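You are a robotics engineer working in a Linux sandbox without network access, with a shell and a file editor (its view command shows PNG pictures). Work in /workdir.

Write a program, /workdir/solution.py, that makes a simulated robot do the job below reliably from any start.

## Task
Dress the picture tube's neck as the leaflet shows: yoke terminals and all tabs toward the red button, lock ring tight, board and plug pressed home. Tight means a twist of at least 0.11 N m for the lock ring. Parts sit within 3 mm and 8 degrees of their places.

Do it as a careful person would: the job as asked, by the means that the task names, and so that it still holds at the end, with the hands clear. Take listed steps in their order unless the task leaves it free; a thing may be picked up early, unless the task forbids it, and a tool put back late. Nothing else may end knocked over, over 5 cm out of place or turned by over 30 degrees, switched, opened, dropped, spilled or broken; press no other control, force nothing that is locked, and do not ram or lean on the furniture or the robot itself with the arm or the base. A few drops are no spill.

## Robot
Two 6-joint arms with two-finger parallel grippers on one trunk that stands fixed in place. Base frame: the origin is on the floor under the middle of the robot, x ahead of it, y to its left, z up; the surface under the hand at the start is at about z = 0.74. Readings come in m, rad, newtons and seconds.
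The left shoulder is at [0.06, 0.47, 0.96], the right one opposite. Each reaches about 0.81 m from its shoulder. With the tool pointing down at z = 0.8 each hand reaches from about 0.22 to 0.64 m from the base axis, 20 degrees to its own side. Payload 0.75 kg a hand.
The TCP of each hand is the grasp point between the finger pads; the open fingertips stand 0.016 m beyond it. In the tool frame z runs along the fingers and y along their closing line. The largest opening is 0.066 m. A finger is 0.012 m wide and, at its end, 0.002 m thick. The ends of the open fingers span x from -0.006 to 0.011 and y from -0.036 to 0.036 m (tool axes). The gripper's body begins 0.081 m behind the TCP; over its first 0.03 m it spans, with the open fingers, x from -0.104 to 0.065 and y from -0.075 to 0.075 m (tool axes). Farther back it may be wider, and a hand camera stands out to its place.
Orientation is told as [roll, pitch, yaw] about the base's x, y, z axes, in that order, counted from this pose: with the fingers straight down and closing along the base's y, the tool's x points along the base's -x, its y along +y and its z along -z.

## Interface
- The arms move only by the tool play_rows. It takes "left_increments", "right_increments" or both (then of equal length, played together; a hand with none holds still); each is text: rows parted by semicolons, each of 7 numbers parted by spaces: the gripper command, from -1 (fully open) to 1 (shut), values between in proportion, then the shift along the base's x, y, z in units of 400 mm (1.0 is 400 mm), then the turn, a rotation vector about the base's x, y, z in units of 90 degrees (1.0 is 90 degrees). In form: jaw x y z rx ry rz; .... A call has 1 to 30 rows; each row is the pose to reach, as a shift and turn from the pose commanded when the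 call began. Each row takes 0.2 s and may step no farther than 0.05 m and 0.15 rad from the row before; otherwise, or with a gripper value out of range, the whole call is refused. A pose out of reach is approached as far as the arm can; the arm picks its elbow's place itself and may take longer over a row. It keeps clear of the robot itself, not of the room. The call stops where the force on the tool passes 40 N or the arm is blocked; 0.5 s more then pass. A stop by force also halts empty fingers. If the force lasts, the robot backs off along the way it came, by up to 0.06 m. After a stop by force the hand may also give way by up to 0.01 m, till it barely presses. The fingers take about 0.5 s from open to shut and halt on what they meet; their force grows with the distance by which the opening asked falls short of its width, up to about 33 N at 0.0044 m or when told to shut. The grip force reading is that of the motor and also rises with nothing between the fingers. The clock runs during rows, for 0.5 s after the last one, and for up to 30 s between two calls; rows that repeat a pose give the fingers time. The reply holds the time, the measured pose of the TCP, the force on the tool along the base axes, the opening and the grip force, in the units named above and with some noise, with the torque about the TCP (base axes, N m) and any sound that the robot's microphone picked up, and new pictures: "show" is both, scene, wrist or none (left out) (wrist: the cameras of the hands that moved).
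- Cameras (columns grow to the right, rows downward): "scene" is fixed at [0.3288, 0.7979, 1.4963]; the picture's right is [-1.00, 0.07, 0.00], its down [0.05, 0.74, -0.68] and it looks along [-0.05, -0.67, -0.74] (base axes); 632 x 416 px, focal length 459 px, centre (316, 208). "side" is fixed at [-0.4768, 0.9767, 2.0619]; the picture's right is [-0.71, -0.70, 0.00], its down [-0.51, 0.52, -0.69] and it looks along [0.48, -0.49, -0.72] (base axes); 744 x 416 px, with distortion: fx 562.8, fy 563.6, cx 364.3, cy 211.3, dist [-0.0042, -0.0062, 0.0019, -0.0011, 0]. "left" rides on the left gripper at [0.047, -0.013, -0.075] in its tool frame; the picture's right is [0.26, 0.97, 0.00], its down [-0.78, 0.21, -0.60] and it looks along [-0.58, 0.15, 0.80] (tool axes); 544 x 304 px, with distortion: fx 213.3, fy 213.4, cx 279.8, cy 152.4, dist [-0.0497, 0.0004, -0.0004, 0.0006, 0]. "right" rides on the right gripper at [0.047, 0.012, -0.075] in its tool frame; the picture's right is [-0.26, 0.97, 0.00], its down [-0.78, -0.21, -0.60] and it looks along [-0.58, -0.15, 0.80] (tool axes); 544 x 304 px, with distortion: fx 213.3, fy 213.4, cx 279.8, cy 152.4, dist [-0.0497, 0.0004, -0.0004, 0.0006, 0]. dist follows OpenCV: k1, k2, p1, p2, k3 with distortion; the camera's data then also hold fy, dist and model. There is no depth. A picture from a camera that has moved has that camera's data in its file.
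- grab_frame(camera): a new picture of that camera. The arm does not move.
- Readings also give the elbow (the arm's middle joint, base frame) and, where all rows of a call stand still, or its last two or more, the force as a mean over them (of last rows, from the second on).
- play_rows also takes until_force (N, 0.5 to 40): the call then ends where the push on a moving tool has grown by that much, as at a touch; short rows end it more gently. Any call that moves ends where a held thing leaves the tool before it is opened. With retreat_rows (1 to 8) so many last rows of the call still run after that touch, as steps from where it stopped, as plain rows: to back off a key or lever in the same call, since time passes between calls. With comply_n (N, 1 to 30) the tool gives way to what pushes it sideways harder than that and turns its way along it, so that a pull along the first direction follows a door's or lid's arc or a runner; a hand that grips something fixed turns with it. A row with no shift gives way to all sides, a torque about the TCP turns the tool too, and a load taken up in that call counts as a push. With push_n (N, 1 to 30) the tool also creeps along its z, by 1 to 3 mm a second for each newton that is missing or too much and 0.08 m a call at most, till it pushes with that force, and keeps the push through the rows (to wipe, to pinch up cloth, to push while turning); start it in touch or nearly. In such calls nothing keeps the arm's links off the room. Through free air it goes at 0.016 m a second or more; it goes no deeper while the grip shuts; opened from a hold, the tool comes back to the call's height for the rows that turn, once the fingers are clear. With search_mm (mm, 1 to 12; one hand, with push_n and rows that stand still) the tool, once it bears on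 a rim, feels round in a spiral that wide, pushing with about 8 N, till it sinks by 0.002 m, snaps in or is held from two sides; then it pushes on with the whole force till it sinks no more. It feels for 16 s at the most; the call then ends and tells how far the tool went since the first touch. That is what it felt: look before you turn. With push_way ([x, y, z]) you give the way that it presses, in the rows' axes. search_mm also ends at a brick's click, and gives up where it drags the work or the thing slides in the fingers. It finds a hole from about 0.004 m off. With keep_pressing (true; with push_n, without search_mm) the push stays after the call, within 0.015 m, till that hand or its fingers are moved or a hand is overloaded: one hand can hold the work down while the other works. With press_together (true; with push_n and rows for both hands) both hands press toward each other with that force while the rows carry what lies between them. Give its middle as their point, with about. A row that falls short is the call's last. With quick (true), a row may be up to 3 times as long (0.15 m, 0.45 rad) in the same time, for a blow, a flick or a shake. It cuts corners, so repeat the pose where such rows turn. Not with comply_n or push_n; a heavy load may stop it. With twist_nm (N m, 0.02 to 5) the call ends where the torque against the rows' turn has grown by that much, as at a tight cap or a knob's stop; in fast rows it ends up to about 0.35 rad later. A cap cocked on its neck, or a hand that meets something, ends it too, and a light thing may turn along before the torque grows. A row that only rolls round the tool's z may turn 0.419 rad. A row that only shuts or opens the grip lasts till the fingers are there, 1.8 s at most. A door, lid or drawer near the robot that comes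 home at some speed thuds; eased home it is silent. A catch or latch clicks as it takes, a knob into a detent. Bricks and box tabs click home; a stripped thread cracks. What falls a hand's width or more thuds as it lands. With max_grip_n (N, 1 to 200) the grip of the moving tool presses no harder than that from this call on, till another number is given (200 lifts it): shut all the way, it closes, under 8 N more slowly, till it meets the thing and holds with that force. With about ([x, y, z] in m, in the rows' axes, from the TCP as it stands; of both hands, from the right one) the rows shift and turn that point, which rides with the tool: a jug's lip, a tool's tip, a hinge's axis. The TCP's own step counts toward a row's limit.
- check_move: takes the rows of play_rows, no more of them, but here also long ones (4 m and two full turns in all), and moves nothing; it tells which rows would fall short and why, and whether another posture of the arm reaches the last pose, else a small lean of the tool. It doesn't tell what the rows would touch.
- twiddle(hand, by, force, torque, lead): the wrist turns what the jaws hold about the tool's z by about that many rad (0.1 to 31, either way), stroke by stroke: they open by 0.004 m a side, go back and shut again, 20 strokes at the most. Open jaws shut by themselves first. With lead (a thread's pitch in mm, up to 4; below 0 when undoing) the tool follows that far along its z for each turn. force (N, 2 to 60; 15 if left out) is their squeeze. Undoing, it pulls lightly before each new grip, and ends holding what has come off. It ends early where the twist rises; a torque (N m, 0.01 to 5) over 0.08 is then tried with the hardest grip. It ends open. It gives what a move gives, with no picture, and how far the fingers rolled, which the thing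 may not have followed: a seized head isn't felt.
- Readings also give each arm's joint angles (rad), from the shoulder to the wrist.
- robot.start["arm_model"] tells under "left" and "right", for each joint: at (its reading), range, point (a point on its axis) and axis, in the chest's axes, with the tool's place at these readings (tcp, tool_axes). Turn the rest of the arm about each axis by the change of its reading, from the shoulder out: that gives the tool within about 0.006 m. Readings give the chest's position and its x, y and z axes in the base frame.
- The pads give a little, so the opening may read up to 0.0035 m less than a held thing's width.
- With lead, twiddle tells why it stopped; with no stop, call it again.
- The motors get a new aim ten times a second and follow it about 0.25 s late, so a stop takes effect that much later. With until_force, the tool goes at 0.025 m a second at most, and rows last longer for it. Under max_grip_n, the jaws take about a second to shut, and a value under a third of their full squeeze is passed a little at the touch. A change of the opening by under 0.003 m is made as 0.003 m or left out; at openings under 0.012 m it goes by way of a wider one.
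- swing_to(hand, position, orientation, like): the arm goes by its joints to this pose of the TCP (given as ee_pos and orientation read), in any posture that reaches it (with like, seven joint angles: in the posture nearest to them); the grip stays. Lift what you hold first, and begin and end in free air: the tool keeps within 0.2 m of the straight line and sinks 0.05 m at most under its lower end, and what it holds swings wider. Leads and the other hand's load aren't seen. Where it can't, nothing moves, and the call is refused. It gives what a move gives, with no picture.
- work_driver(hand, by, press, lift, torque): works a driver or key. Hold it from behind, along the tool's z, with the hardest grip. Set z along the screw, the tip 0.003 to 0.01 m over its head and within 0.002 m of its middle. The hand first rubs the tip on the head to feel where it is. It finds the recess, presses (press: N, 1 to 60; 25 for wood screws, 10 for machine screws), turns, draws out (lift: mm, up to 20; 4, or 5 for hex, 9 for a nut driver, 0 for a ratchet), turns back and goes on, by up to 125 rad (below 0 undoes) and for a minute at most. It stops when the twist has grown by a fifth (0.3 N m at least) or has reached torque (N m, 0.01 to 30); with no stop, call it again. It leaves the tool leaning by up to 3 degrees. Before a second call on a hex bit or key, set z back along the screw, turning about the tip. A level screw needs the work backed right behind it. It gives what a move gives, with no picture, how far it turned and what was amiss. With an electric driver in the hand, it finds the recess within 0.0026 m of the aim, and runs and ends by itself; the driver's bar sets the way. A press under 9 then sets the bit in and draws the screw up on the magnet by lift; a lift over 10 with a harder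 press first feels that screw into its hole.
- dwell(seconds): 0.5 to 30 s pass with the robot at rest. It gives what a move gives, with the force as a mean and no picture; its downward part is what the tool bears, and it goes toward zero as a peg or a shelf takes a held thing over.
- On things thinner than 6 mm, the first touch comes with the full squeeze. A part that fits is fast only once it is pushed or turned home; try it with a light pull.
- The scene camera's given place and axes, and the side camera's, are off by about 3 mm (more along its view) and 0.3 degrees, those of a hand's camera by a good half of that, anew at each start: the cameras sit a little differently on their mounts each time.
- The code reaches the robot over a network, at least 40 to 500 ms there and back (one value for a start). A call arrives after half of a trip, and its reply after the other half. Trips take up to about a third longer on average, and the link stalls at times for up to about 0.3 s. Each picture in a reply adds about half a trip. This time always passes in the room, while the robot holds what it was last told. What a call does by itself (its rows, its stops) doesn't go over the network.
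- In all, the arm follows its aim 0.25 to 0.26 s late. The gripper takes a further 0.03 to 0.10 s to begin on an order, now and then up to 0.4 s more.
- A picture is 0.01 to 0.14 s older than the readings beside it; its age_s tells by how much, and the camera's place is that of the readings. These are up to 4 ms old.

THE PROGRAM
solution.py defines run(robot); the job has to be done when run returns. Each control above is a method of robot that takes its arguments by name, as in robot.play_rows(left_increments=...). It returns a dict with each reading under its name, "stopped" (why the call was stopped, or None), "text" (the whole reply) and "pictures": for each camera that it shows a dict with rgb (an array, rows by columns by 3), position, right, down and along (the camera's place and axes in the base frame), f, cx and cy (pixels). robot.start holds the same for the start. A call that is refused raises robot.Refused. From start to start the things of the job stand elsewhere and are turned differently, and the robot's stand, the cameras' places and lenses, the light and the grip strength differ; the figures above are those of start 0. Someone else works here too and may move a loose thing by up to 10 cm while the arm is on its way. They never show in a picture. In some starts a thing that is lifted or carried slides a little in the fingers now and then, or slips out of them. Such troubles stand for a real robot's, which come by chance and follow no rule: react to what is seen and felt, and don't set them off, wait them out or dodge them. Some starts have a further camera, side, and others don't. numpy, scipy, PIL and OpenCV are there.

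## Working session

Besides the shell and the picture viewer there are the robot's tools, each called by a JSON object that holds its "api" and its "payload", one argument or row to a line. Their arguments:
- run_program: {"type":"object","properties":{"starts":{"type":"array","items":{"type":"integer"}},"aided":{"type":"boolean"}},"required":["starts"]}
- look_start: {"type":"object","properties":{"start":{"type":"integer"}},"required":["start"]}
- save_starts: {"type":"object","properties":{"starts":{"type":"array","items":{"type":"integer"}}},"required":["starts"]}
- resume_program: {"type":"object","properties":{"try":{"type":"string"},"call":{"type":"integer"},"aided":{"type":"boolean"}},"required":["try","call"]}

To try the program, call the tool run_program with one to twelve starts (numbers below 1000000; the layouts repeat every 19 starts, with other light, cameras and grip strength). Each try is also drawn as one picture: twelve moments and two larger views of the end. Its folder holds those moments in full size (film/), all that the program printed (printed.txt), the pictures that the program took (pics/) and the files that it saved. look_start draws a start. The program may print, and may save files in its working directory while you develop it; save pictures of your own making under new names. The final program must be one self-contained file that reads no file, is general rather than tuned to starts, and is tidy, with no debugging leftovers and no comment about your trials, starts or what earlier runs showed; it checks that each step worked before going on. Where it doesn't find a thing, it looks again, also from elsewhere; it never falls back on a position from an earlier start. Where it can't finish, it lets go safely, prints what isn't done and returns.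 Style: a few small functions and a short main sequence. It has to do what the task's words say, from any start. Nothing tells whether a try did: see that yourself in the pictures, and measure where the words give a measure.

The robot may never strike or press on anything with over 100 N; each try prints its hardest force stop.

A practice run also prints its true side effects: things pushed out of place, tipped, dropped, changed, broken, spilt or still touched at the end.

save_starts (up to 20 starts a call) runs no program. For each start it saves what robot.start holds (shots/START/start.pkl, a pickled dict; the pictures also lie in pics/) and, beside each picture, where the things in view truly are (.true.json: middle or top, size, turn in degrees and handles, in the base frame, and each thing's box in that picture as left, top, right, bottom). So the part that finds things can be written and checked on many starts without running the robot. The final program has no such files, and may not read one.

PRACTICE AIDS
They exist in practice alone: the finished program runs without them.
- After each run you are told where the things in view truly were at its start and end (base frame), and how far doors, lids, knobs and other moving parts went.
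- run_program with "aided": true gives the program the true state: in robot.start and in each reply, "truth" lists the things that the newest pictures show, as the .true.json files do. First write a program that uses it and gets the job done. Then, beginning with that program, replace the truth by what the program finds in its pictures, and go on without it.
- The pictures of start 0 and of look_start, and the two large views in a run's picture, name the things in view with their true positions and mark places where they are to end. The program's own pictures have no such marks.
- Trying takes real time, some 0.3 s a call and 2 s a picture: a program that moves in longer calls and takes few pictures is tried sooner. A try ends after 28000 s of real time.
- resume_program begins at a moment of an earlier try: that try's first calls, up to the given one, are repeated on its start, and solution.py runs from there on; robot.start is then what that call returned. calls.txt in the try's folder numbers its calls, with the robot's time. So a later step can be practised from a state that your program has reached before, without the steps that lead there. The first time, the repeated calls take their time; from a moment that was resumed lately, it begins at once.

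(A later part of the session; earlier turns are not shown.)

```bash
cd /workdir; cat src/60_hold.py
```

```text
# ---------------------------------------------------------------- choosing how to hold things

@dataclass
class Grasp:
    """A tool pose in a part's frame, the part's width between the fingers, and how much it is disliked."""
    tool: np.ndarray
    width: float
    cost: float
    spare: float = 14 * MM

    @property
    def opening(self):
        return min(self.width + self.spare, OPEN)


@dataclass
class Plan:
    """How to take a part: q holds the joint readings on the way in."""
    cost: float
    mark: Mark = None
    arm: Arm = None
    grasp: Grasp = None
    q: np.ndarray = None


LEANS = np.arange(-48, 49, 8) * DEG
YAWS = np.arange(0, 360, 15) * DEG


def pinch(yaw, lean, lowest):
    """The tool pose that pinches round a part's axis, with the lowest corner of the fingertips at a height."""
    axes = hand_axes(yaw, lean)
    corner = FINGERTIP + 5 * MM * X * np.sign(lean)
    contact = FINGERTIP + 5 * MM * X * np.clip(lean / (40 * DEG), -1, 1)
    origin = -axes @ contact
    origin[2] = lowest - (axes @ corner)[2]
    return frame(origin, axes)


@functools.cache
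def grasps(name, lowest):
    """All the ways to hold a part; on a ring, the fingertips come down to lowest. Thin rings hold best on a flat."""
    def cost(lean):
        return (lean / (45 * DEG) - 0.2) ** 2

    if name == "plug":
        return [Grasp(frame(level * MM * Z, hand_axes(yaw, lean)) @ frame(-FINGERTIP + depth * MM * Z), 20 * MM,
                      (4.5 - depth) ** 2 / 30 + (spare < 14) / 2 + (level > 8) / 2 + ramp(abs(lean), 50 * DEG, 120 * DEG),
                      spare * MM)
                for yaw in (0, np.pi) for lean in np.arange(-135, 136, 7.5) * DEG for depth in (-2, 2, 4.5)
                for level, spare in ((8, 14), (8, 7), (12, 6))]
    if name == "board":
        return [Grasp(pinch(yaw * DEG, lean, 17 * MM), width * MM, cost(lean))
                for yaw, width in ((0, 20), (90, 12), (180, 20), (270, 12)) for lean in LEANS]
    if name == "yoke":
        return [Grasp(frame(74 * MM * Z, hand_axes(yaw, lean)) @ frame(-FINGERTIP + 8 * MM * Z), 30 * MM, cost(lean))
                for yaw in YAWS for lean in np.arange(-64, 65, 8) * DEG]
    shape = SHAPES[name]
    corner = 0.8 * (shape.height < 5 * MM)
    return [Grasp(pinch(yaw, lean, lowest), 2 * shape.solids[0].radius - MM, cost(lean) + corner * (i % 2))
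            for i, yaw in enumerate(YAWS) for lean in LEANS if shape.period == ROUND or abs(np.sin(yaw)) < 0.88]


def grasps_at(bench, name, pose):
    """The same for a part at a pose: the fingers may reach past a ring on a rest, but not one on the neck."""
    if name == "lock ring":
        return grasps(name, 3 * MM)
    if bench.on_neck(pose):
        return grasps(name, 0.8 * MM)
    return grasps(name, -5 * MM if pose[2, 3] > MAT + 5 * MM else -0.5 * MM)


def ways(arm, tools, rise=None):
    """Costs and joint readings for coming to tool poses: straight down from rise above, or else along the fingers."""
    back = -45 * MM * tools[..., :3, 2] if rise is None else rise * Z
    inner = arm.joints_for(tools)
    q = np.stack([arm.joints_for(shifted(tools, back * share), inner[..., 3]) for share in (1, 0.5)] + [inner], -2)
    steady = abs(np.diff(q, axis=-2)).max((-1, -2)) < 0.6
    return np.where(steady, awkwardness(arm, q).max(-1), np.inf), q


def twins(name):
    """The turns about its own axis after which a part is as it was. The board's ends differ."""
    period = 2 * np.pi if name == "board" else SHAPES[name].period or 15 * DEG
    return upright(0 * Z, np.arange(0, 2 * np.pi - 1e-6, period))


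@dataclass
class Berths:
    """Poses where a part may be set down from rise above: a row of twins for each place, and a cost for the row."""
    poses: np.ndarray
    costs: np.ndarray
    rise: float

    def choose(self, bench, arm, grasp, without, known=None):
        """Cost, pose and joint readings of the best berth for a part held in a certain way."""
        def surcharge(index):
            key = (q[index][-1] / 0.01).round().tobytes()
            if key not in known:
                known[key] = tightness(bench, arm, q[index], grasp.width + 8 * MM, without, -1.5 * MM, 14 * MM)
            return known[key]

        tries, known = (60, {}) if known is None else (12, known)
        tools = self.poses @ grasp.tool
        lift = max(-apply(grasp.tool, fingers(grasp.width).points)[:, 2].min(), 0) + 1.5 * MM
        costs, q = ways(arm, shifted(tools, lift * Z), self.rise - lift)
        best, cost = cheapest(costs + self.costs[:, None], surcharge, tries)
        return (cost, None, None) if best is None else (cost, self.poses[best], q[best])


def best_grasp(bench, mark, pose, berths, onward, tries=600):
    """The cheapest plan to take a part lying at a pose and bring it to a berth. onward remembers the second half."""
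    def surcharge(index):
        arm, grasp = bench.arms[index[0]], options[index[1]]
        slack = clearance(bench, arm, q[index][-1], grasp.width, mark) - least
        if slack < 0:
            return np.inf
        if (key := (arm.name, id(grasp))) not in onward:
            onward[key] = berths.choose(bench, arm, grasp, mark, onward.setdefault(arm.name, {}))[0]
        if onward[key] == np.inf:
            return np.inf
        return onward[key] + ramp(slack, 2 * MM, 0) + tightness(bench, arm, q[index], grasp.opening, mark, least - MM / 2, 25 * MM)

    least = -0.15 * MM * bench.setbacks
    options = grasps_at(bench, mark.name, pose)
    tools = pose @ np.array([grasp.tool for grasp in options])
    costs, q = map(np.array, zip(*(ways(arm, tools) for arm in bench.arms)))
    whim = np.random.default_rng(bench.setbacks).random(costs.shape) * min(0.3 * bench.setbacks, 1)
    best, cost = cheapest(costs + whim + [grasp.cost for grasp in options], surcharge, tries)
    return Plan(cost, mark, bench.arms[best[0]], options[best[1]], q[best]) if best else Plan(cost)


def free_places(bench, name, mark=None):
    """Berths where a part could lie out of the way: on an empty rest, or else on the job board."""
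    tube = spot(bench.tube.pose)
    parts = [other.middle for other in bench.loose if other is not mark]
    rests = [spot(pose) for shape, pose in bench.fixtures
             if shape is REST and name in ON_RESTS and all(length(spot(pose) - part) > 60 * MM for part in parts)]
    grid = [tube + (x, y, 0) for x in np.arange(-0.16, 0.1, 0.02) for y in np.arange(-0.32, 0.33, 0.02)]
    places = sorted(rests, key=lambda place: abs(place[1]))[:4]
    count = len(places)
    for place in sorted(grid, key=lambda place: length(place[:2] - (0.36, 0))):
        if len(places) < count + 4 and all(length(place - other) > 55 * MM for other in places[count:]):
            places += [place] * int(bench.room_at(place, mark) > SHAPES[name].radius + 14 * MM)
    yaws = heading(bench.tube.pose) + np.arange(0, 2 * np.pi - 1e-6 if SHAPES[name].period else 1e-6, 30 * DEG)
    poses = np.array([upright(place, yaw) @ lying(name) for place in places for yaw in yaws]).reshape(-1, 1, 4, 4)
    return Berths(poses @ twins(name), 1.0 * (name in ON_RESTS) * (poses[:, 0, 2, 3] < MAT + 5 * MM), 40 * MM)


def way_stations(bench, mark, seats):
    """The free places, each with the cost of taking the part up from there again and going on to its seat."""
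    berths, onward = free_places(bench, mark.name, mark), {}
    tries = 100 if mark.shape.period else 600
    berths.costs += [best_grasp(bench, mark, pose, seats, onward, tries).cost for pose in berths.poses[:, 0]]
    return berths


# ---------------------------------------------------------------- taking hold of things

CUSHION_GRIP = 47 * MM  # squeezed further, it would no longer go over the neck
PUSH_FITS = ("board", "plug")
PADS = frame(FINGERTIP - 4 * MM * Z)
SLIP = np.array([1.5 * MM, 0.5 * MM, 1.5 * MM, 1.2 * DEG, 6 * DEG, 3 * DEG])
SLIPS = [np.array([x * MM, 0, z * MM, 0, tip * DEG, 0])
         for tips in ((0, -14, 14), (-28, 28, -45, 45)) for x, z in ((0, 0), (5, 0), (-5, 0), (0, 5), (0, -5)) for tip in tips]


def grip_seen(bench, view, spread, widths, slip=np.zeros(6)):
    """How well the held part is seen near where it would be after a slip, and its pose in the tool frame."""
    arm = view.arm
    guess = inverse(arm.eye) @ PADS @ nudge(slip) @ inverse(PADS) @ arm.grip
    sighting = fit(view, HELD_SHAPES[arm.held], guess, spread, inverse(arm.grip) @ PADS, bench.scenery(view)[:-1], widths)
    return (sighting.share, arm.eye @ sighting.pose) if sighting else (0.0, arm.grip)


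def find_grip(bench, view, fresh):
    """The same after any slip. Small slips are believed first, and a grip that was seen before stands if it can."""
    def merit(found):
        slide, pivot = gap(PADS, found[1] @ inverse(view.arm.grip) @ PADS)
        return found[0] - min(0.015 * slide / MM + 0.01 * pivot / DEG, 0.2) + 0.1 * (pivot < 1e-6)

    fits = [grip_seen(bench, view, SLIP, (5, 3, 2, 2))]
    if not fresh:
        fits.append((grip_seen(bench, view, SLIP / 30, (2,))[0], view.arm.grip))
    for slip in SLIPS[1:]:
        if max(share for share, _ in fits) < 0.7:
            fits.append(grip_seen(bench, view, SLIP, (5, 3, 2, 2), slip))
    share, grip = max(fits, key=merit)
    print("   grip", np.array([f[0] for f in fits[:6]]), len(fits), round(share, 2), offset(PADS, grip @ inverse(view.arm.grip) @ PADS) * [1e3, 1e3, 1e3, 57, 57, 57], view.arm.width)  # dev
    return share, grip


def steadied(arm, grip):
    """A newly seen grip. The board and the plug show their distance so poorly that a small change in it is not believed."""
    middle = frame(SHAPES[arm.held].level * Z)
    ray = unit(spot(arm.grip @ middle) - spot(arm.eye))
    change = spot((grip - arm.grip) @ middle) @ ray
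    return shifted(grip, -change * ray * ramp(abs(change), 4.5 * MM, 3.5 * MM) * (arm.held in PUSH_FITS))


def cushion_held(arm, view):
    """The cushion is held too lightly to show in the opening. If it is not plain to see, feel for it."""
    guess = inverse(arm.eye) @ arm.grip
    scores, poses = match(view, SHAPES["cushion"], guess[None], guess @ frame(6 * MM * Z), 10 * MM)
    print("   cushion", scores, offset(guess, poses[0]) * 1e3)  # dev
    if scores[0] < 0.3:
        arm.open_to(0, 5)
        if arm.width > 3 * MM:
            arm.open_to(CUSHION_GRIP)
    return scores[0] > 0.15


def feel_grip(bench, arm, fresh=False):
    """Look how the part sits in the fingers, with nothing in front of it."""
    view = arm.look()
    share, grip = (1.0 * cushion_held(arm, view), arm.grip) if arm.held == "cushion" else find_grip(bench, view, fresh)
    if arm.width < 3 * MM:
        raise Trouble(f"the {arm.held} has slipped out of the fingers")
    if share < 0.45:
        raise BadGrip(f"the {arm.held} is not seen in the fingers")
    arm.grip = steadied(arm, grip)
    return bench.observe(view)


def moved(a, b):
    distance, angle = gap(a, b)
    return distance > 8 * MM or angle > 15 * DEG


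def withdraw(bench, arm):
    """Raise the hand into free air, and what it holds clear of the neck."""
    points = apply(arm.pose, fingers(arm.width).points)
    if arm.held:
        points = np.vstack([points, apply(arm.pose @ arm.grip, SHAPES[arm.held].points)])
    close = length((points - bench.tube.middle)[:, :2]) < 36 * MM
    if close.any():
        shifts = [max(bench.top + room * MM - points[close, 2].min(), room * MM) * Z for room in (10, 3)]
    else:
        shifts = [-back * MM * arm.pose[:3, 2] + up * MM * Z for back, up in ((30, 15), (0, 30), (30, 0), (8, 8))]
    for shift in shifts:
        with contextlib.suppress(Trouble):
            return arm.go(shifted(arm.pose, shift), 6 * MM)


def take(bench, plan):
    """Pick a part up, after two close looks at it."""
    arm, mark, grasp, planned = plan.arm, plan.mark, plan.grasp, plan.mark.pose
    print(mark.name, arm.name, "cost %.2f lean %.0f" % (plan.cost, 180 - slant(grasp.tool) / DEG), grasp.tool[2, 0] < 0, plan.q[-1], "cpu %.0f" % time.process_time(), arm.reply["clock"])  # dev
    bench.last_seen = mark.middle
    arm.open_to(grasp.opening)
    travel(bench, arm, plan.q[0])
    mark.spread = LOOSE
    for back in (20 * MM, 0):
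        view = glance(bench, arm)
        if mark not in bench.loose or not mark.seen_in(view) or moved(planned, mark.pose):
            raise Trouble(f"the {mark.name} is not where it was")
        if clearance(bench, arm, plan.q, grasp.opening, mark) < -4 * MM:
            raise Trouble(f"something has come in the way of the {mark.name}")
        print("   mark", offset(planned, mark.pose) * [1e3, 1e3, 1e3, 57, 57, 57], mark.spread is FLAT, round(mark.sightings[-1].share, 2))  # dev
        arm.settle(mark.pose @ grasp.tool @ frame(-back * Z))
    arm.grip = inverse(arm.pose) @ mark.pose
    arm.open_to(CUSHION_GRIP if mark.name == "cushion" else 0)
    print("   width", arm.width, grasp.width, arm.reply[arm.name + "_gripper_force"], offset(mark.pose @ grasp.tool, arm.pose) * [1e3, 1e3, 1e3, 57, 57, 57])  # dev
    if mark.name != "cushion" and abs(arm.width - grasp.width) > 4 * MM:
        arm.open_to(grasp.opening)
        raise Trouble(f"the fingers did not close on the {mark.name}")
    bench.loose.remove(mark)
    arm.held, arm.grip = mark.name, shifted(arm.grip, -(arm.grip @ frame(mark.shape.level * Z))[1, 3] * Y)
    withdraw(bench, arm)
    feel_grip(bench, arm, True)


def carry_to(bench, arm, berths):
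    """Bring the held part over the berth that suits its grip best, and tell which that is."""
    _, pose, q = berths.choose(bench, arm, Grasp(inverse(arm.grip), arm.width, 0), arm.held)
    if pose is None:
        raise BadGrip(f"the {arm.held} cannot be set down as it is held")
    travel(bench, arm, q[0])
    return pose


def overhang(arm):
    """How far the fingertips stand out below the held part."""
    return -apply(inverse(arm.grip), fingers(arm.width).points)[:, 2].min()


def let_go(arm):
    arm.open_to(min(arm.width + 10 * MM, OPEN))
    arm.held = None


def put_down(bench, arm, berths):
    """Lay the held part down on the job board or on a rest."""
    name, pose = arm.held, carry_to(bench, arm, berths)
    glance(bench, arm)
    goal = pose @ inverse(arm.grip)
    goal[2, 3] += max(0.7 * MM, MAT + MM - apply(goal, fingers(arm.width).points)[:, 2].min())
    with contextlib.suppress(Trouble):  # a part that sits askew in the fingers touches down early
        arm.settle(shifted(goal, 5 * MM * Z), MM)
        arm.go(goal, 2 * MM)
    let_go(arm)
    mark = bench.add(bench.loose, name, pose, LOOSE)
    withdraw(bench, arm)
    examine(bench, mark)


def lay_aside(bench, arm):
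    """Lay the held part down at a free place: flat if that can be done, else as it hangs under the hand."""
    mind_tall(bench)
    berths = free_places(bench, arm.held)
    try:
        put_down(bench, arm, berths)
    except BadGrip:
        poses = frame(spot(berths.poses[:, :1]), hand_axes(YAWS) @ arm.grip[:3, :3])
        poses[..., 2, 3] += MAT - apply(poses, SHAPES[arm.held].points)[..., 2].min(-1)
        put_down(bench, arm, Berths(poses, -berths.costs, berths.rise))
```

```bash
cd /workdir; cat src/65_seat.py src/70_finish.py; cat dev/rec.py dev/r2.py
```

```text
# ---------------------------------------------------------------- putting things on the neck

# How far above its seat a part comes to rest before it is screwed or pressed home.
STANDS_PROUD = {"lock ring": 6 * MM, "board": 1.5 * MM, "plug": 2.5 * MM}
SEATED = np.array([0.5 * MM, 0.5 * MM, 5 * MM, DEG, DEG, 0.5])
STACKED = SEATED * [1, 1, 0.1, 1, 1, 1]


def seat_for(bench, name):
    """Where the next part belongs: on the neck's axis, turned like the tube, on top of those before it."""
    heights = {"board": 174 * MM, "plug": 199 * MM}
    below = sum(38 * MM if mark.name == "yoke" else mark.shape.height for mark in bench.stack[1:])
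    return bench.tube.pose @ frame(heights.get(name, 70 * MM + below) * Z)


def seats_for(bench, name):
    """The seat and the poses that are as good, given the part's symmetry; they are reached from above the whole stack."""
    seat, shape = seat_for(bench, name), SHAPES[name]
    room = 25 * MM if name == "cushion" else 12 * MM
    return Berths(seat @ twins(name)[None], np.zeros(1), bench.top + room - seat[2, 3] - shape.points[:, 2].min())


def mouth_height(bench, name):
    """How far above its seat a part meets what it has to fit on."""
    travels = {"cushion": 104 * MM, "yoke": 98 * MM, "board": 11.5 * MM, "plug": 8 * MM}
    return travels.get(name) or bench.stack[2].pose[2, 3] + SHAPES["yoke"].height - seat_for(bench, name)[2, 3]


def line_up(bench, arm, target, within, look):
    """Bring the held part to a pose by the tube, looking at both. Tells how far the tube is from its mapped place."""
    shift = np.zeros(3)
    for attempt in range(4):
        arm.settle(shifted(target(), shift) @ inverse(arm.grip), within)
        shift = bench.stack_shift(look(bench, arm))
        miss = offset(shifted(target(), shift), arm.pose @ arm.grip)
        print("   miss", miss * [1e3, 1e3, 1e3, 57, 57, 57], "shift", shift * 1e3)  # dev
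        if length(miss[:2]) < within * (1 + attempt / 3) and abs(miss[2]) < 1.5 * MM and length(miss[3:]) < 2 * DEG:
            break
    return shift


def enter(bench, arm, above, clear):
    """Start the held part on what it fits on. Where it catches, draw back and aim again, at last nearer and farther."""
    mouth, first = mouth_height(bench, arm.held), arm.grip
    depth, enough, sway = np.array((5, 1.7, 1) if arm.held == "plug" else (6.5, 4, 1.5)) * MM
    for aside in np.outer([0, 0, 2, -2], unit(np.cross(arm.pose[:3, 1], Z))) * MM:
        shift = aside + line_up(bench, arm, lambda: shifted(above(mouth + 2 * MM), aside), 0.9 * MM, glance)
        arm.wiggle(shifted(above(mouth - depth), shift) @ inverse(arm.grip), sway)
        view = glance(bench, arm)
        share, grip = grip_seen(bench, view, SLIP * [0.3, 0.3, 0.3, 0.5, 1, 1], (3, 2))
        miss = offset(shifted(above(mouth), bench.stack_shift(view)), arm.pose @ steadied(arm, grip))
        print("   entered", miss * [1e3, 1e3, 1e3, 57, 57, 57], "share", round(share, 2), "tipped %.1f" % (gap(grip, arm.grip)[1] / DEG), arm.reply[arm.name + "_force"])  # dev
        if share > 0.35 and miss[2] < -enough and length(miss[3:5]) < 7 * DEG:
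            return shift
        arm.go(shifted(arm.pose, (clear - mouth + 7 * MM) * Z), 3 * MM)
        feel_grip(bench, arm)
        if gap(first, arm.grip)[1] > 6 * DEG:
            break
    raise BadGrip(f"the {arm.held} does not go on")


def press(arm, most):
    """Press straight down, harder and harder, till a part is heard to snap in."""
    place = arm.pose
    q = arm.near(shifted(place, -2 * MM * Z))
    for newtons in range(8, most + 1, 4):
        if arm.snapped or gap(arm.pose, place)[0] > 8 * MM or not arm.play([arm.pressing(q, newtons)] * 4):
            break
        print("   press", newtons, arm.reply[arm.name + "_force"], (spot(arm.pose) - spot(place)) * 1e3, arm.snapped)  # dev
    arm.play([arm.aims(arm.q, 0)] * 2)


def thread_on(bench, arm):
    """Lower the held part on to the neck, let go of it there and see that it sits right."""
    name, arm.snapped = arm.held, False
    seats = seats_for(bench, name)
    seat = carry_to(bench, arm, seats)
    spin, clear = inverse(seats.poses[0, 0]) @ seat, seats.rise - 6 * MM

    def above(height):
        return shifted(seat_for(bench, name) @ spin, height * Z)

    shift = line_up(bench, arm, lambda: above(clear), 1.5 * MM, feel_grip)
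    if name != "cushion":
        shift = enter(bench, arm, above, clear)
    if name != "plug":
        end = above(max(1.5 * MM + overhang(arm), 0.5 * MM, STANDS_PROUD.get(name, 0)))
        arm.go(shifted(end, shift) @ inverse(arm.grip), 4 * MM)
        print("   down", offset(end, arm.pose @ arm.grip) * [1e3, 1e3, 1e3, 57, 57, 57], "%.1f" % (overhang(arm) * 1e3), arm.reply[arm.name + "_force"])  # dev
    if name in PUSH_FITS:
        press(arm, 28)
    let_go(arm)
    home = name in PUSH_FITS and arm.snapped
    mark = bench.add(bench.stack, name, above(0 if home else STANDS_PROUD.get(name, 0)), SEATED)
    mark.home = home
    arm.go(shifted(arm.pose, 15 * MM * Z))
    view = glance(bench, arm)
    withdraw(bench, arm)
    glance(bench, arm)
    if not home:
        confirm(bench, mark, view)


def shoulder_covered(bench, view):
    """The cushion does not stand out from the dark funnel, but it hides the tube's light shoulder."""
    tube = inverse(view.pose) @ bench.tube.pose
    points = apply(tube, Pipe.circle(24 * MM, 73 * MM, 2 * MM))
    rgb, seen = view.sample(view.project(points)[None])
    rgb = rgb[0, seen[0] & (cast(points, [(SHAPES["tube"], tube)])[0] > 1)]
    print("   shoulder", len(rgb), likeness(rgb, "glass").mean())  # dev
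    return len(rgb) > 25 and likeness(rgb, "glass").mean() < 0.2


def sits_right(bench, mark, view):
    """Whether the uppermost part is seen at its seat. A sighting beside the seat is not carried over to the next look."""
    if mark.name == "cushion":
        return view and shoulder_covered(bench, view)
    period = 2 * np.pi if mark.name == "board" else mark.shape.period
    spin = wrap(heading(mark.pose) - heading(bench.tube.pose), period) if period else 0
    miss = spot(mark.pose - mark.expected)
    print("   seated", miss * 1e3, "tilt %.1f spin %.1f" % (slant(mark.pose) / DEG, spin / DEG), np.array([s.share for s in mark.sightings]))  # dev
    if length(miss) > 2.8 * MM:
        mark.reset(mark.expected)
    return mark.sightings and abs(spin) < 4.5 * DEG


def confirm(bench, mark, view=None):
    """See that the uppermost part sits right, if need be from other sides. If it does not, it counts as loose."""
    sides = [(0.7, 35), (-0.7, 55), (1.6, 55), (-1.6, 35), (0, 65)]
    while not sits_right(bench, mark, view):
        if not sides:
            bench.loose.append(bench.stack.pop())
            raise Trouble(f"the {mark.name} is not seen to sit right")
        side, slope = sides.pop(0)
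        view = inspect(bench, mark.middle, 0.14, heading(bench.tube.pose) + side, slope * DEG)
    mark.spread = SEATED if mark.name in STANDS_PROUD else STACKED


def plan_for(bench, name):
    """The best plan to take a part of this kind, and the way stations if it has to be laid down in between."""
    seats, onward = seats_for(bench, name), {}
    marks = [mark for mark in bench.loose if mark.name == name]
    marks = [mark for mark in marks if bench.on_neck(mark.pose)] or marks
    plan = min((best_grasp(bench, mark, mark.pose, seats, onward) for mark in marks), key=lambda plan: plan.cost)
    stations = None
    for mark in marks if plan.cost > 2 else ():
        berths = way_stations(bench, mark, seats)
        ferry = best_grasp(bench, mark, mark.pose, berths, {})
        print("   direct", plan.cost, "ferry", ferry.cost, len(berths.poses), time.process_time())  # dev
        if ferry.cost + 1 < plan.cost:
            plan, stations = ferry, berths
    return plan, stations


def fetch(bench, name):
    """Take a part of this kind in a way that lets it be fitted, and tell which arm has it."""
    for _ in range(3):
        for mark in [mark for mark in bench.loose if mark.name == name]:
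            if bench.setbacks or not mark.examined and (name in ("board", "plug") or mark.spread is LOOSE):
                examine(bench, mark)
        mind_tall(bench)
        if name in bench.missing():
            search(bench, name, bench.last_seen)
            if name in bench.missing():
                raise Lost(f"the {name} is nowhere to be seen")
            continue
        plan, stations = plan_for(bench, name)
        if not plan.arm:
            raise Trouble(f"no way is found to bring the {name} to the neck")
        take(bench, plan)
        if not stations:
            return plan.arm
        mind_tall(bench)
        put_down(bench, plan.arm, stations)
    raise Trouble(f"the {name} is not to be had")


# ---------------------------------------------------------------- screwing down and pressing home

PRESS = 15  # newtons on the lock ring; the yoke then turns along only at about twice the twist that is asked for
WIDE = 0.054


def plumb(bench, point, height):
    """The tool pose with a point of it on the neck's axis: fingers straight down, camera on the button's side."""
    return bench.tube.pose @ frame((height - bench.tube.pose[2, 3]) * Z, hand_axes(np.pi)) @ frame(-point)


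def come_down(bench, point, height, opening):
    """Bring the better placed hand down the neck's axis. Tells which it is and its pose there."""
    over = plumb(bench, point, bench.top + 25 * MM)
    arm = min(bench.arms, key=lambda arm: (awkwardness(arm, arm.joints_for(over)), length(arm.shoulder - spot(over))))
    arm.open_to(opening)
    travel(bench, arm, arm.joints_for(over))
    for level in (bench.top + 8 * MM, height):
        shift = bench.stack_shift(glance(bench, arm))
        arm.settle(goal := shifted(plumb(bench, point, level), shift))
    return arm, goal


def stroke(arm, place, angle, newtons, **options):
    """Grip the lock ring and turn it clockwise, pressing on it. Tells whether the turn went all the way."""
    arm.roll(-arm.side * angle / 2)
    arm.settle(arm.tool_at(np.append(arm.near(place)[:5], arm.q[5])))
    arm.open_to(0)
    if abs(arm.width - 0.041) > 3 * MM:
        arm.open_to(WIDE)
        raise Trouble("the fingers did not close on the lock ring")
    path = np.linspace(arm.q, arm.q + arm.side * angle * np.eye(6)[5], 3 + int(abs(angle) / 0.13))
    arm.play([arm.pressing(path[0], newtons)] * 3)
    done = arm.play([arm.pressing(q, newtons) for q in (*path, path[-1])], **options)
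    print("   stroke %.0f" % (angle / DEG), done, "rolled %.0f" % (arm.side * (arm.q[5] - path[0, 5]) / DEG), arm.reply[arm.name + "_force"], arm.reply[arm.name + "_ft_torque"], arm.width, "tip %.1f" % (spot(arm.pose @ frame(FINGERTIP))[2] * 1e3))  # dev
    arm.play([arm.aims(arm.q, 0)] * 2)
    arm.open_to(WIDE)
    return done


def tab_angles(bench):
    """How far the terminals and each tab stand clockwise from the red button."""
    return np.array([wrap(heading(bench.tube.pose) - heading(mark.pose)) for mark in bench.stack
                     if mark.name in ("yoke", *MAGNETS)])


def follow_tabs(bench, arm, place):
    """Find the uppermost tab and tell how far it has gone clockwise. All under it is taken to have gone along."""
    top, angles = bench.stack[-2], np.arange(-180, 180) * DEG
    for side in (0, 2.1, -2.1):
        arm.roll(wrap(arm.joints_for(place @ upright(0 * Z, side + tab_angles(bench)[-1]))[5]))
        view = arm.look()
        points = apply(inverse(view.pose) @ top.pose, turn(Z, angles) @ (np.array([29, 0, 3]) * MM))
        rgb, seen = view.sample(view.project(points)[None])
        scores = ndimage.uniform_filter1d((likeness(rgb, "yellow") * seen)[0], 21, mode="wrap")
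        pose = top.pose @ upright(0 * Z, angles[scores.argmax()])
        if scores.max() > 0.6 and (sighting := bench.measure(view, top.name, pose, bench.scenery(view, top), True)):
            angle = wrap(heading(view.pose @ sighting.pose) - heading(top.pose))
            print("   tabs", side, round(scores.max(), 2), angles[scores.argmax()] / DEG, round(angle / DEG, 1), round(sighting.share, 2))  # dev
            for mark in bench.stack[2:]:
                mark.reset(mark.pose @ upright(0 * Z, angle))
            return -angle
    raise Trouble("the tabs are not to be seen")


def screw_down(bench, arm, place):
    """Turn the lock ring till it is so tight that it takes the tabs along, against the friction of the press."""
    free = True
    for _ in range(24):
        free = stroke(arm, place, 2.9, PRESS, twist_nm=0.15) if free else stroke(arm, place, 16 * DEG, PRESS)
        if follow_tabs(bench, arm, place) > 7 * DEG:
            return
    raise Trouble("the lock ring does not get tight")


def true_up(bench, arm, place):
    """Turn the locked parts back with no press, then forward to the button in a last tightening stroke."""
    def error():
        return (tab_angles(bench).max() + tab_angles(bench).min()) / 2

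    for _ in range(12):
        if error() > -7 * DEG:
            stroke(arm, place, max(-error() - 13 * DEG, -2.9), 0)
            follow_tabs(bench, arm, place)
        else:
            stroke(arm, place, min(2 * DEG - error(), 2.9), PRESS)
            if follow_tabs(bench, arm, place) > 4 * DEG and abs(error()) < 1.6 * DEG:
                return
    raise Trouble("the tabs do not come to the red button")


def tighten(bench, mark):
    """Screw the lock ring tight and leave the terminals and tabs toward the red button."""
    seat = bench.stack[-2].expected[2, 3] + bench.stack[-2].shape.height
    for attempt in range(3):
        arm, place = come_down(bench, FINGERTIP * Z, seat + 5.5 * MM, WIDE)
        if attempt == 0:
            screw_down(bench, arm, place)
        true_up(bench, arm, place)
        mark.reset(frame([*mark.pose[:2, 3], seat], mark.pose[:3, :3]))
        withdraw(bench, arm)
        for side in (-0.5, 0.5):
            inspect(bench, spot(bench.tube.pose) + 0.13 * Z, 0.15, heading(bench.tube.pose) + side, 30 * DEG, wholly=True)
        print("   tight", (mark.pose[2, 3] - seat) * 1e3, tab_angles(bench) / DEG, [len(m.sightings) for m in bench.stack])  # dev
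        if abs(tab_angles(bench).max() + tab_angles(bench).min()) < 4 * DEG:
            break
    if mark.pose[2, 3] > seat + 2 * MM:
        raise Trouble("the lock ring is tight before it is down")


def press_home(bench, mark):
    """Press the board or the plug down with shut fingertips till it snaps in."""
    arm, _ = come_down(bench, FINGERTIP, bench.top + 1.5 * MM, 0)
    arm.snapped = False
    press(arm, 44)
    mark.home = arm.snapped
    mark.reset(seat_for(bench, mark.name) @ upright(0 * Z, heading(mark.pose) - heading(bench.tube.pose)))
    withdraw(bench, arm)
    for side in () if mark.home else (-0.7, 0.7, 1.6):
        inspect(bench, mark.middle, 0.14, heading(bench.tube.pose) + side, 25 * DEG)
    if not mark.home and not (mark.sightings and mark.pose[2, 3] < mark.expected[2, 3] + 0.8 * MM):
        raise Trouble(f"the {mark.name} does not go home")


# ---------------------------------------------------------------- the job

FINISH = {"lock ring": tighten, "board": press_home, "plug": press_home}


def recover(bench):
    """Get the hands into free air. A part that has slipped out over the neck may have dropped to its seat."""
    for arm in bench.arms:
        name, place = arm.held, arm.pose @ arm.grip
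        if arm.width < 3 * MM:
            arm.held = None
        for height in (0.05, 0.08, 0.1) if bench.stack else ():
            if arm.pose[2, 3] < MAT + height or clearance(bench, arm, arm.q, arm.width) < 12 * MM:
                withdraw(bench, arm)
        if name and not arm.held:
            bench.last_seen = np.append(place[:2, 3], MAT)
            if bench.on_neck(place):
                seat = shifted(seat_for(bench, name), STANDS_PROUD.get(name, 0) * Z)
                confirm(bench, bench.add(bench.stack, name, seat, SEATED))


def place_part(bench, name):
    """Get a part of this kind to its seat, from wherever it is now."""
    arm = next((arm for arm in bench.arms if arm.held), None) or fetch(bench, name)
    try:
        thread_on(bench, arm)
    except BadGrip:
        lay_aside(bench, arm)
        raise


def fit_part(bench, index):
    """Fit the part with this place in the order. After a setback, take stock and try again."""
    name = ORDER[index]
    for bench.setbacks in range(10):
        try:
            recover(bench)
            if len(bench.stack) < index + 2:
                place_part(bench, name)
            if name in FINISH and not bench.stack[-1].home:
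                FINISH[name](bench, bench.stack[-1])
            return
        except Trouble as trouble:
            print(f"Setback: {trouble}.")
    raise Trouble(f"the {name} could not be fitted")


def stand_clear(bench):
    """Lay down what the hands still hold, and take them away."""
    for step in (recover, lay_down_all, park):
        try:
            step(bench)
        except Trouble as trouble:
            print(f"While standing clear: {trouble}.")


def lay_down_all(bench):
    for arm in bench.arms:
        if arm.held:
            lay_aside(bench, arm)


def run(robot):
    bench, fitted = Bench(robot), 0
    try:
        survey(bench)
        for fitted in range(len(ORDER)):
            fit_part(bench, fitted)
        print("The neck is dressed.")
    except (Trouble, Lost) as trouble:
        print(f"Stopped: {trouble}. Not done: {', '.join(ORDER[fitted:])}.")
    stand_clear(bench)

import pickle,time,os,sys
np.set_printoptions(precision=2,suppress=True,linewidth=200)
LIMIT=3000; CALLS=1500
class Overtime(Exception): pass
class Recorder:
    def __init__(s,robot):
        s.t0=time.time(); s.n0=0
        s.robot=robot; s.start=robot.start; s.Refused=robot.Refused; s.f=open('rec.pkl','wb'); s.n=-1; s.truth={}; s.keep('start',{},robot.start)
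    def keep(s,name,k,r):
        s.n+=1; s.last=r
        if not isinstance(r,Exception):
            r=dict(r); r['pictures']={c:{**p,'rgb':cv2.imencode('.png',p['rgb'])[1]} for c,p in r.get('pictures',{}).items()}
        pickle.dump((name,k,r if isinstance(r,dict) else str(r)),s.f); s.f.flush()
    def __getattr__(s,name):
        def call(**k):
            if time.time()-s.t0>LIMIT or s.n-s.n0>CALLS: raise Overtime()
            t=time.time()
            try: r=getattr(s.robot,name)(**k); r['wall']=time.time()-t
            except s.Refused as e: s.keep(name,k,e); print('REFUSED',name,e); raise
            s.keep(name,k,r)
            if r.get('stopped'): print(f'  [{s.n}] STOP',name,r['stopped'])
            for l in r['text'].split('\n'):
                if not l.startswith(('left_','right_','left joints allow','right joints allow','clock','chest','stops so far')) and l.strip() and name!='grab_frame' and l not in str(r.get('stopped')): print(f'  [{s.n}] text:',l[:300])
            return r
        return call

def _globals(): return {id(v):k for k,v in globals().items() if isinstance(v,(type,np.ndarray,Shape))}
def checkpoint(bench,label):
    G=_globals(); rec=bench.robot
    class P(pickle.Pickler):
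        def persistent_id(s,o): return '*robot' if o is rec else G.get(id(o))
    with open(f'cp_{rec.n}.pkl','wb') as f: P(f).dump(bench)
    print(f'== checkpoint {rec.n} {label} cpu {time.process_time():.0f}')
def restore(path,robot):
    class U(pickle.Unpickler):
        def persistent_load(s,k): return robot if k=='*robot' else globals()[k]
    return U(open(path,'rb')).load()
def begin(robot):
    """fresh bench, or the one of the checkpoint named in dev/resume.txt"""
    robot=Recorder(robot)
    if robot.start['clock']<1: return Bench(robot),False
    d,n=open('/workdir/dev/resume.txt').read().split(); robot.n=robot.n0=int(n); open('first.txt','w').write(n); open('from.txt','w').write(d)
    return restore(f'/workdir/runs/{d}/cp_{n}.pkl',robot),True
VERBOSE=True

CENTRE={'cushion':(0,3),'yoke':(2.5,43),'spacer':(0,1.5),'lock ring':(0,6),'board':(0,12.5),'plug':(0,4),'tube':(0,93)}
def true_near(T,name,pose):
    x,z=CENTRE.get(name,(5.5,2)); p=spot(pose@frame((x*MM,0,z*MM)))
    key={'yoke':'yoke','spacer':'spacer','cushion':'cushion','lock ring':'lock','board':'neck board','plug':'plug','tube':'picture tube'}.get(name,'magnet')
    T=[t for t in T if key in t['name']]
    return (p,min(T,key=lambda t:length(np.array(t['centre'])-p))) if T else (p,None)
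def log_bias(bench,view):
    T=bench.robot.last.get('truth'); T=T['things'] if isinstance(T,dict) else T; arm=view.arm
    if not T or not arm.held or length(spot(arm.pose)-spot(bench.tube.pose)-.17*Z)>.06: return
    p0,t0=true_near(T,'tube',bench.tube.pose); p,t=true_near(T,arm.held,arm.pose@arm.grip)
    if t and t0:
        e=(p-p0-bench.stack_shift(view))-(np.array(t['centre'])-t0['centre']); y=unit(arm.pose[:3,1]*[1,1,0]); u=np.cross(y,Z)
        print(bench.robot.n,arm.held.replace(' ','_'),arm.name,*('%.2f'%(v*1e3) for v in (e@u,e@y,e[2])),t['tilt'],'%.1f'%(slant(arm.pose@arm.grip)/DEG),'%.0f'%(180-slant(arm.pose)/DEG),file=open('bias.txt','a'))
_observe=Bench.observe
def _logged(bench,view,*a):
    r=_observe(bench,view,*a)
    if isinstance(bench.robot,Recorder): log_bias(bench,view)
    return r
Bench.observe=_logged

import builtins
def print(*a,**k):
    if 'file' in k: return builtins.print(*a,**k)
    with open('log.txt','a') as f: builtins.print(*a,file=f)
    if a and isinstance(a[0],str) and a[0].startswith(('Setback','Stopped','The neck','While','end')): builtins.print(*a)

def truth_of(bench,keys):
    T=bench.robot.last.get('truth') or []; T=T['things'] if isinstance(T,dict) else T
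    return [(t['name'][:4],t['centre'],t['yaw'],t['tilt']) for t in T if any(k in t['name'] for k in keys)]
def run(robot):
    global VERBOSE; VERBOSE=False
    bench,resumed=begin(robot); fitted=0
    try:
        if not resumed:
            survey(bench)
            print('survey cpu %.0f'%time.process_time(),bench.missing(),spot(bench.tube.pose)*1e3)
        for fitted in range(getattr(bench,'index',0),len(ORDER)):
            bench.index=fitted; checkpoint(bench,ORDER[fitted]); fit_part(bench,fitted)
        print("The neck is dressed.")
    except (Trouble,Lost) as trouble:
        print(f"Stopped: {trouble}. Not done: {', '.join(ORDER[fitted:])}.")
    except Overtime: print('end: overtime at',ORDER[fitted],bench.robot.n); return
    stand_clear(bench)
    print('end cpu %.0f clock %.0f calls %d wall %.0f'%(time.process_time(),bench.arms[0].reply['clock'],bench.robot.n,time.time()-bench.robot.t0))
```

```bash
cd /workdir; ls runs/048_start101; grep -h -E "stroke|tabs|tight" runs/048_start100/log.txt runs/048_start101/log.txt | head -70; for d in runs/047_* runs/048_*; do echo $d $(grep -h "width" $d/log.txt 2>/dev/null | awk '{print $4}' | tr '\n' ' '); done; cat tools/p2.py; cat tools/ed.py
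```

```text
bias.txt
calls.txt
cp_1142.pkl
cp_1211.pkl
cp_141.pkl
cp_175.pkl
cp_219.pkl
cp_251.pkl
cp_294.pkl
cp_348.pkl
cp_393.pkl
cp_435.pkl
cp_473.pkl
cp_64.pkl
cp_98.pkl
film
film.png
log.txt
pics
printed.txt
rec.pkl
solution.py
   stroke 166 True rolled 166 [-5.7, 9.4, 8.2] [-0.13, -0.34, 0.11] 0.0399 tip 893.6
   tabs 0 1.0 -2.0 0.5 0.67
   stroke 166 True rolled 165 [2.2, -4.2, 13.7] [0.01, -0.04, 0.11] 0.0408 tip 895.3
   tabs 0 0.98 2.0 -0.5 0.81
   stroke 166 True rolled 166 [5.3, -7.4, 16.6] [0.25, 0.21, 0.06] 0.0399 tip 895.1
   tabs 0 0.96 6.0 3.3 0.94
   stroke 166 True rolled 166 [-4.8, 5.9, 12.3] [-0.13, -0.07, 0.12] 0.0408 tip 894.9
   tabs 0 1.0 1.0 -1.6 0.77
   stroke 166 True rolled 166 [-6.7, 6.2, 10.2] [-0.23, -0.15, 0.12] 0.0399 tip 894.3
   tabs 0 1.0 3.0 1.3 0.81
   stroke 166 True rolled 166 [4.5, -7.2, 14.8] [0.08, 0.07, 0.11] 0.0408 tip 895.5
   tabs 0 1.0 -1.0 -2.2 0.6
   stroke 166 False rolled 111 [-7.5, 11.3, 0.9] [-0.15, -0.15, -0.07] 0.0398 tip 895.0
   tabs 0 1.0 1.0 -0.7 0.73
   stroke 16 True rolled 15 [2.2, -2.7, 14.2] [0.08, 0.11, 0.28] 0.0398 tip 893.4
   tabs 0 1.0 -4.0 -5.3 0.61
   stroke 166 False rolled 2 [-4.6, 5.9, 0.1] [-0.11, -0.09, -0.09] 0.0398 tip 894.8
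   tabs 2.1 0.71 -3.0 -0.9 0.67
   stroke 16 True rolled 15 [2.9, -5.7, 18.1] [0.1, 0.11, 0.35] 0.0399 tip 895.5
   tabs 0 1.0 45.0 40.6 0.86
   stroke 166 False rolled 2 [-0.5, 1.2, 1.3] [0.12, 0.05, -0.14] 0.0399 tip 896.6
   tabs 0 0.96 0.0 -2.2 0.82
   stroke 16 True rolled 15 [-5.6, 8.3, 8.4] [-0.13, -0.05, 0.31] 0.0398 tip 892.1
   tabs 0 0.97 -1.0 -3.7 0.68
   stroke 166 False rolled 4 [-4.7, 7.8, 0.6] [-0.05, -0.06, -0.11] 0.0398 tip 895.4
   tabs 0 0.96 0.0 -2.2 0.65
   stroke 16 True rolled 15 [5.5, -9.1, 15.9] [0.1, 0.08, 0.28] 0.0409 tip 893.4
   tabs 0 0.98 -6.0 -7.4 0.89
   stroke 21 True rolled 20 [-5.1, 4.1, 11.1] [-0.09, -0.12, 0.36] 0.0398 tip 894.7
   tabs 0 0.97 -17.0 -17.6 0.8
   stroke -11 True rolled -11 [-2.3, 2.5, 4.1] [-0.08, -0.1, -0.22] 0.0398 tip 897.6
   tabs 0 0.88 11.0 9.5 0.79
   stroke 13 True rolled 12 [3.2, -6.3, 17.1] [0.13, 0.15, 0.31] 0.0398 tip 894.5
   tabs 0 0.98 -7.0 -8.5 0.83
   stroke -10 True rolled -10 [-2.0, 1.9, 2.4] [-0.04, -0.1, -0.27] 0.0398 tip 896.3
   tabs 0 0.89 10.0 9.1 0.64
   stroke 14 True rolled 13 [1.7, -3.2, 13.5] [0.12, 0.07, 0.33] 0.0398 tip 895.6
   tabs 0 0.96 -8.0 -8.7 0.78
   stroke -10 True rolled -10 [5.8, -7.4, 5.0] [0.14, 0.04, -0.13] 0.0398 tip 897.6
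   tabs 0 0.97 10.0 11.1 0.63
   stroke 16 True rolled 15 [3.8, -7.3, 15.3] [0.17, 0.12, 0.32] 0.0398 tip 894.7
   tabs 0 0.97 -12.0 -13.5 0.83
   tight -1.1102230246251565e-13 [-2.19 -2.49 -0.58 -2.98 -0.12 -0.15 -0.19] [17, 2, 1, 1, 0, 0, 1, 0, 0, 2, 1, 0]
   stroke 166 True rolled 166 [4.5, 5.7, 15.4] [-0.29, 0.14, 0.14] 0.0399 tip 896.0
   tabs 0 0.95 1.0 -0.0 0.7
   stroke 166 True rolled 165 [4.6, 5.2, 17.3] [-0.05, 0.01, 0.12] 0.0407 tip 897.0
   tabs 0 0.86 0.0 -0.9 0.64
   stroke 166 True rolled 166 [-4.3, -7.0, 11.0] [0.19, -0.15, 0.12] 0.0399 tip 895.4
   tabs 0 0.96 4.0 0.7 0.91
   stroke 166 True rolled 166 [1.5, 1.1, 13.3] [0.17, 0.03, 0.12] 0.0407 tip 895.4
   tabs 0 0.94 1.0 -1.3 0.75
   stroke 166 True rolled 165 [-2.2, -3.1, 11.6] [-0.05, 0.0, 0.1] 0.0399 tip 895.0
   tabs 0 0.98 3.0 0.3 0.77
   stroke 166 True rolled 166 [3.4, 7.2, 16.6] [-0.18, 0.08, 0.15] 0.0407 tip 897.8
   tabs 0 0.96 2.0 0.2 0.8
   stroke 166 False rolled 119 [-5.6, -9.6, 0.1] [0.15, -0.08, -0.1] 0.0395 tip 897.0
   tabs 0 0.97 4.0 0.7 0.69
   stroke 16 True rolled 15 [-3.4, -6.8, 11.1] [0.11, 0.06, 0.27] 0.0399 tip 892.9
   tabs 0 0.94 1.0 -2.3 0.71
   stroke 166 False rolled 3 [-1.2, -2.9, -0.9] [0.0, 0.01, -0.13] 0.0395 tip 897.5
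   tabs 0 0.96 4.0 1.1 0.8
   stroke 16 True rolled 15 [-2.6, -4.4, 9.0] [0.07, -0.06, 0.29] 0.0395 tip 898.0
   tabs 0 1.0 8.0 5.9 0.89
   stroke 166 False rolled 2 [-4.4, -6.2, -0.1] [0.11, -0.02, -0.1] 0.0395 tip 897.5
   tabs 0 1.0 3.0 -0.9 0.87
   stroke 16 True rolled 15 [3.8, 4.2, 13.4] [-0.14, 0.0, 0.33] 0.0399 tip 891.5
   tabs 0 1.0 0.0 -2.9 0.93
   stroke 166 False rolled 12 [0.0, -0.5, -0.3] [0.01, 0.05, -0.15] 0.0395 tip 897.9
   tabs 0 1.0 -4.0 -9.5 0.86
   stroke -23 True rolled -23 [-4.9, -8.6, 2.6] [0.16, -0.18, -0.2] 0.0403 tip 897.2
runs/047_start0 1.1 1.7 33.3 32.7 33.5 33.0 33.2 33.2 33.3 33.2 33.6 33.0 33.2 32.7 32.9 33.1 33.1 33.4
runs/047_start10 1.3 1.2
runs/047_start12 2.4 33.3 32.6 33.6 32.7 32.8 32.7 33.1 33.1 33.0 32.5 32.4
runs/047_start14 1.6 32.8 32.7 33.0 32.7 32.8 33.1 33.4 33.2 33.0 33.2 33.2 33.2 32.7 32.7 33.2 32.6
runs/047_start5 0.6 23.8 24.3 23.6 23.9 23.4 24.0 23.8 23.6 24.1 23.6 24.3
runs/047_start6 1.4 33.0 32.8 33.5 33.4 32.8 32.7 33.2 32.8 33.3 33.2
runs/048_start100 0.9 26.7 27.1 27.1 26.9 26.5 27.6 27.0 27.0 26.8 27.5 26.8 26.6 26.7 26.7
runs/048_start101 1.1 28.0 28.2 27.7 28.0 28.4 27.9 28.8 28.1 29.0 27.5 28.1 28.1 28.3
runs/048_start103 1.4 1.8
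runs/048_start104 1.4 2.1
runs/048_start105 0.9 1.2 32.9 32.9 32.6 33.0 33.3 32.6 32.9 32.8 33.3 33.3 32.8 32.6
runs/048_start107 0.9 30.2 30.3 30.1 29.6 30.0 30.4 30.3 30.0 29.5 29.9 29.7
"""plans for every layout, from true poses"""
from lib import *
import lib; lib.VERBOSE=False
def ideal(s):
    class Stub: pass
    r=Stub(); r.start=pickle.load(open(f'/workdir/shots/{s}/start.pkl','rb')); b=Bench(r); b.rough=False
    for n,P in true_poses(s): b.add(b.stack if n=='tube' else b.loose,n,P,FLAT)
    t=[x for x in truth(s) if 'plug' in x['name']][0]
    b.add(b.loose,'plug',upright(t['centre'],(t['yaw']-90)*DEG)@frame(0*Z,turn(Y,t['tilt']*DEG))@frame(-4*MM*Z),FLAT)
    b.fixtures+=[(REST,upright(spot(m.pose),np.pi)) for m in b.loose if m.name in ON_RESTS]+[(SHAPES['holder'],frame(spot(b.tube.pose)+(.08,-.275,0)))]
    return b
if __name__=='__main__':
  lib.print=lambda *a:None
  for s in map(int,sys.argv[1:]):
    b=ideal(s); txt=f'start {s}:'
    for name in ORDER:
        t=time.time(); plan,st=plan_for(b,name); marks=[m for m in b.loose if m.name==name]
        if plan.cost>1 or st or name=='plug': txt+=f' | {name} {plan.cost:.1f}'+(f' {plan.arm.name[0]} lean {180-slant(plan.grasp.tool)/DEG:.0f}' if plan.arm else '')+(' FERRY' if st else '')+' %.0fs'%(time.time()-t)
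        b.loose.remove(plan.mark or marks[0]); b.add(b.stack,name,seat_for(b,name),SEATED)
    print(txt,flush=True)
def edit(name,*pairs):
    p=f'/workdir/src/{name}.py'; s=open(p).read()
    for a,b in pairs:
        if isinstance(a,tuple):
            i=s.index(a[0]); j=s.index(a[1],i) if a[1] else len(s); s=s[:i]+b+s[j:]
        else:
            assert a in s,a; s=s.replace(a,b)
    open(p,'w').write(s)
```

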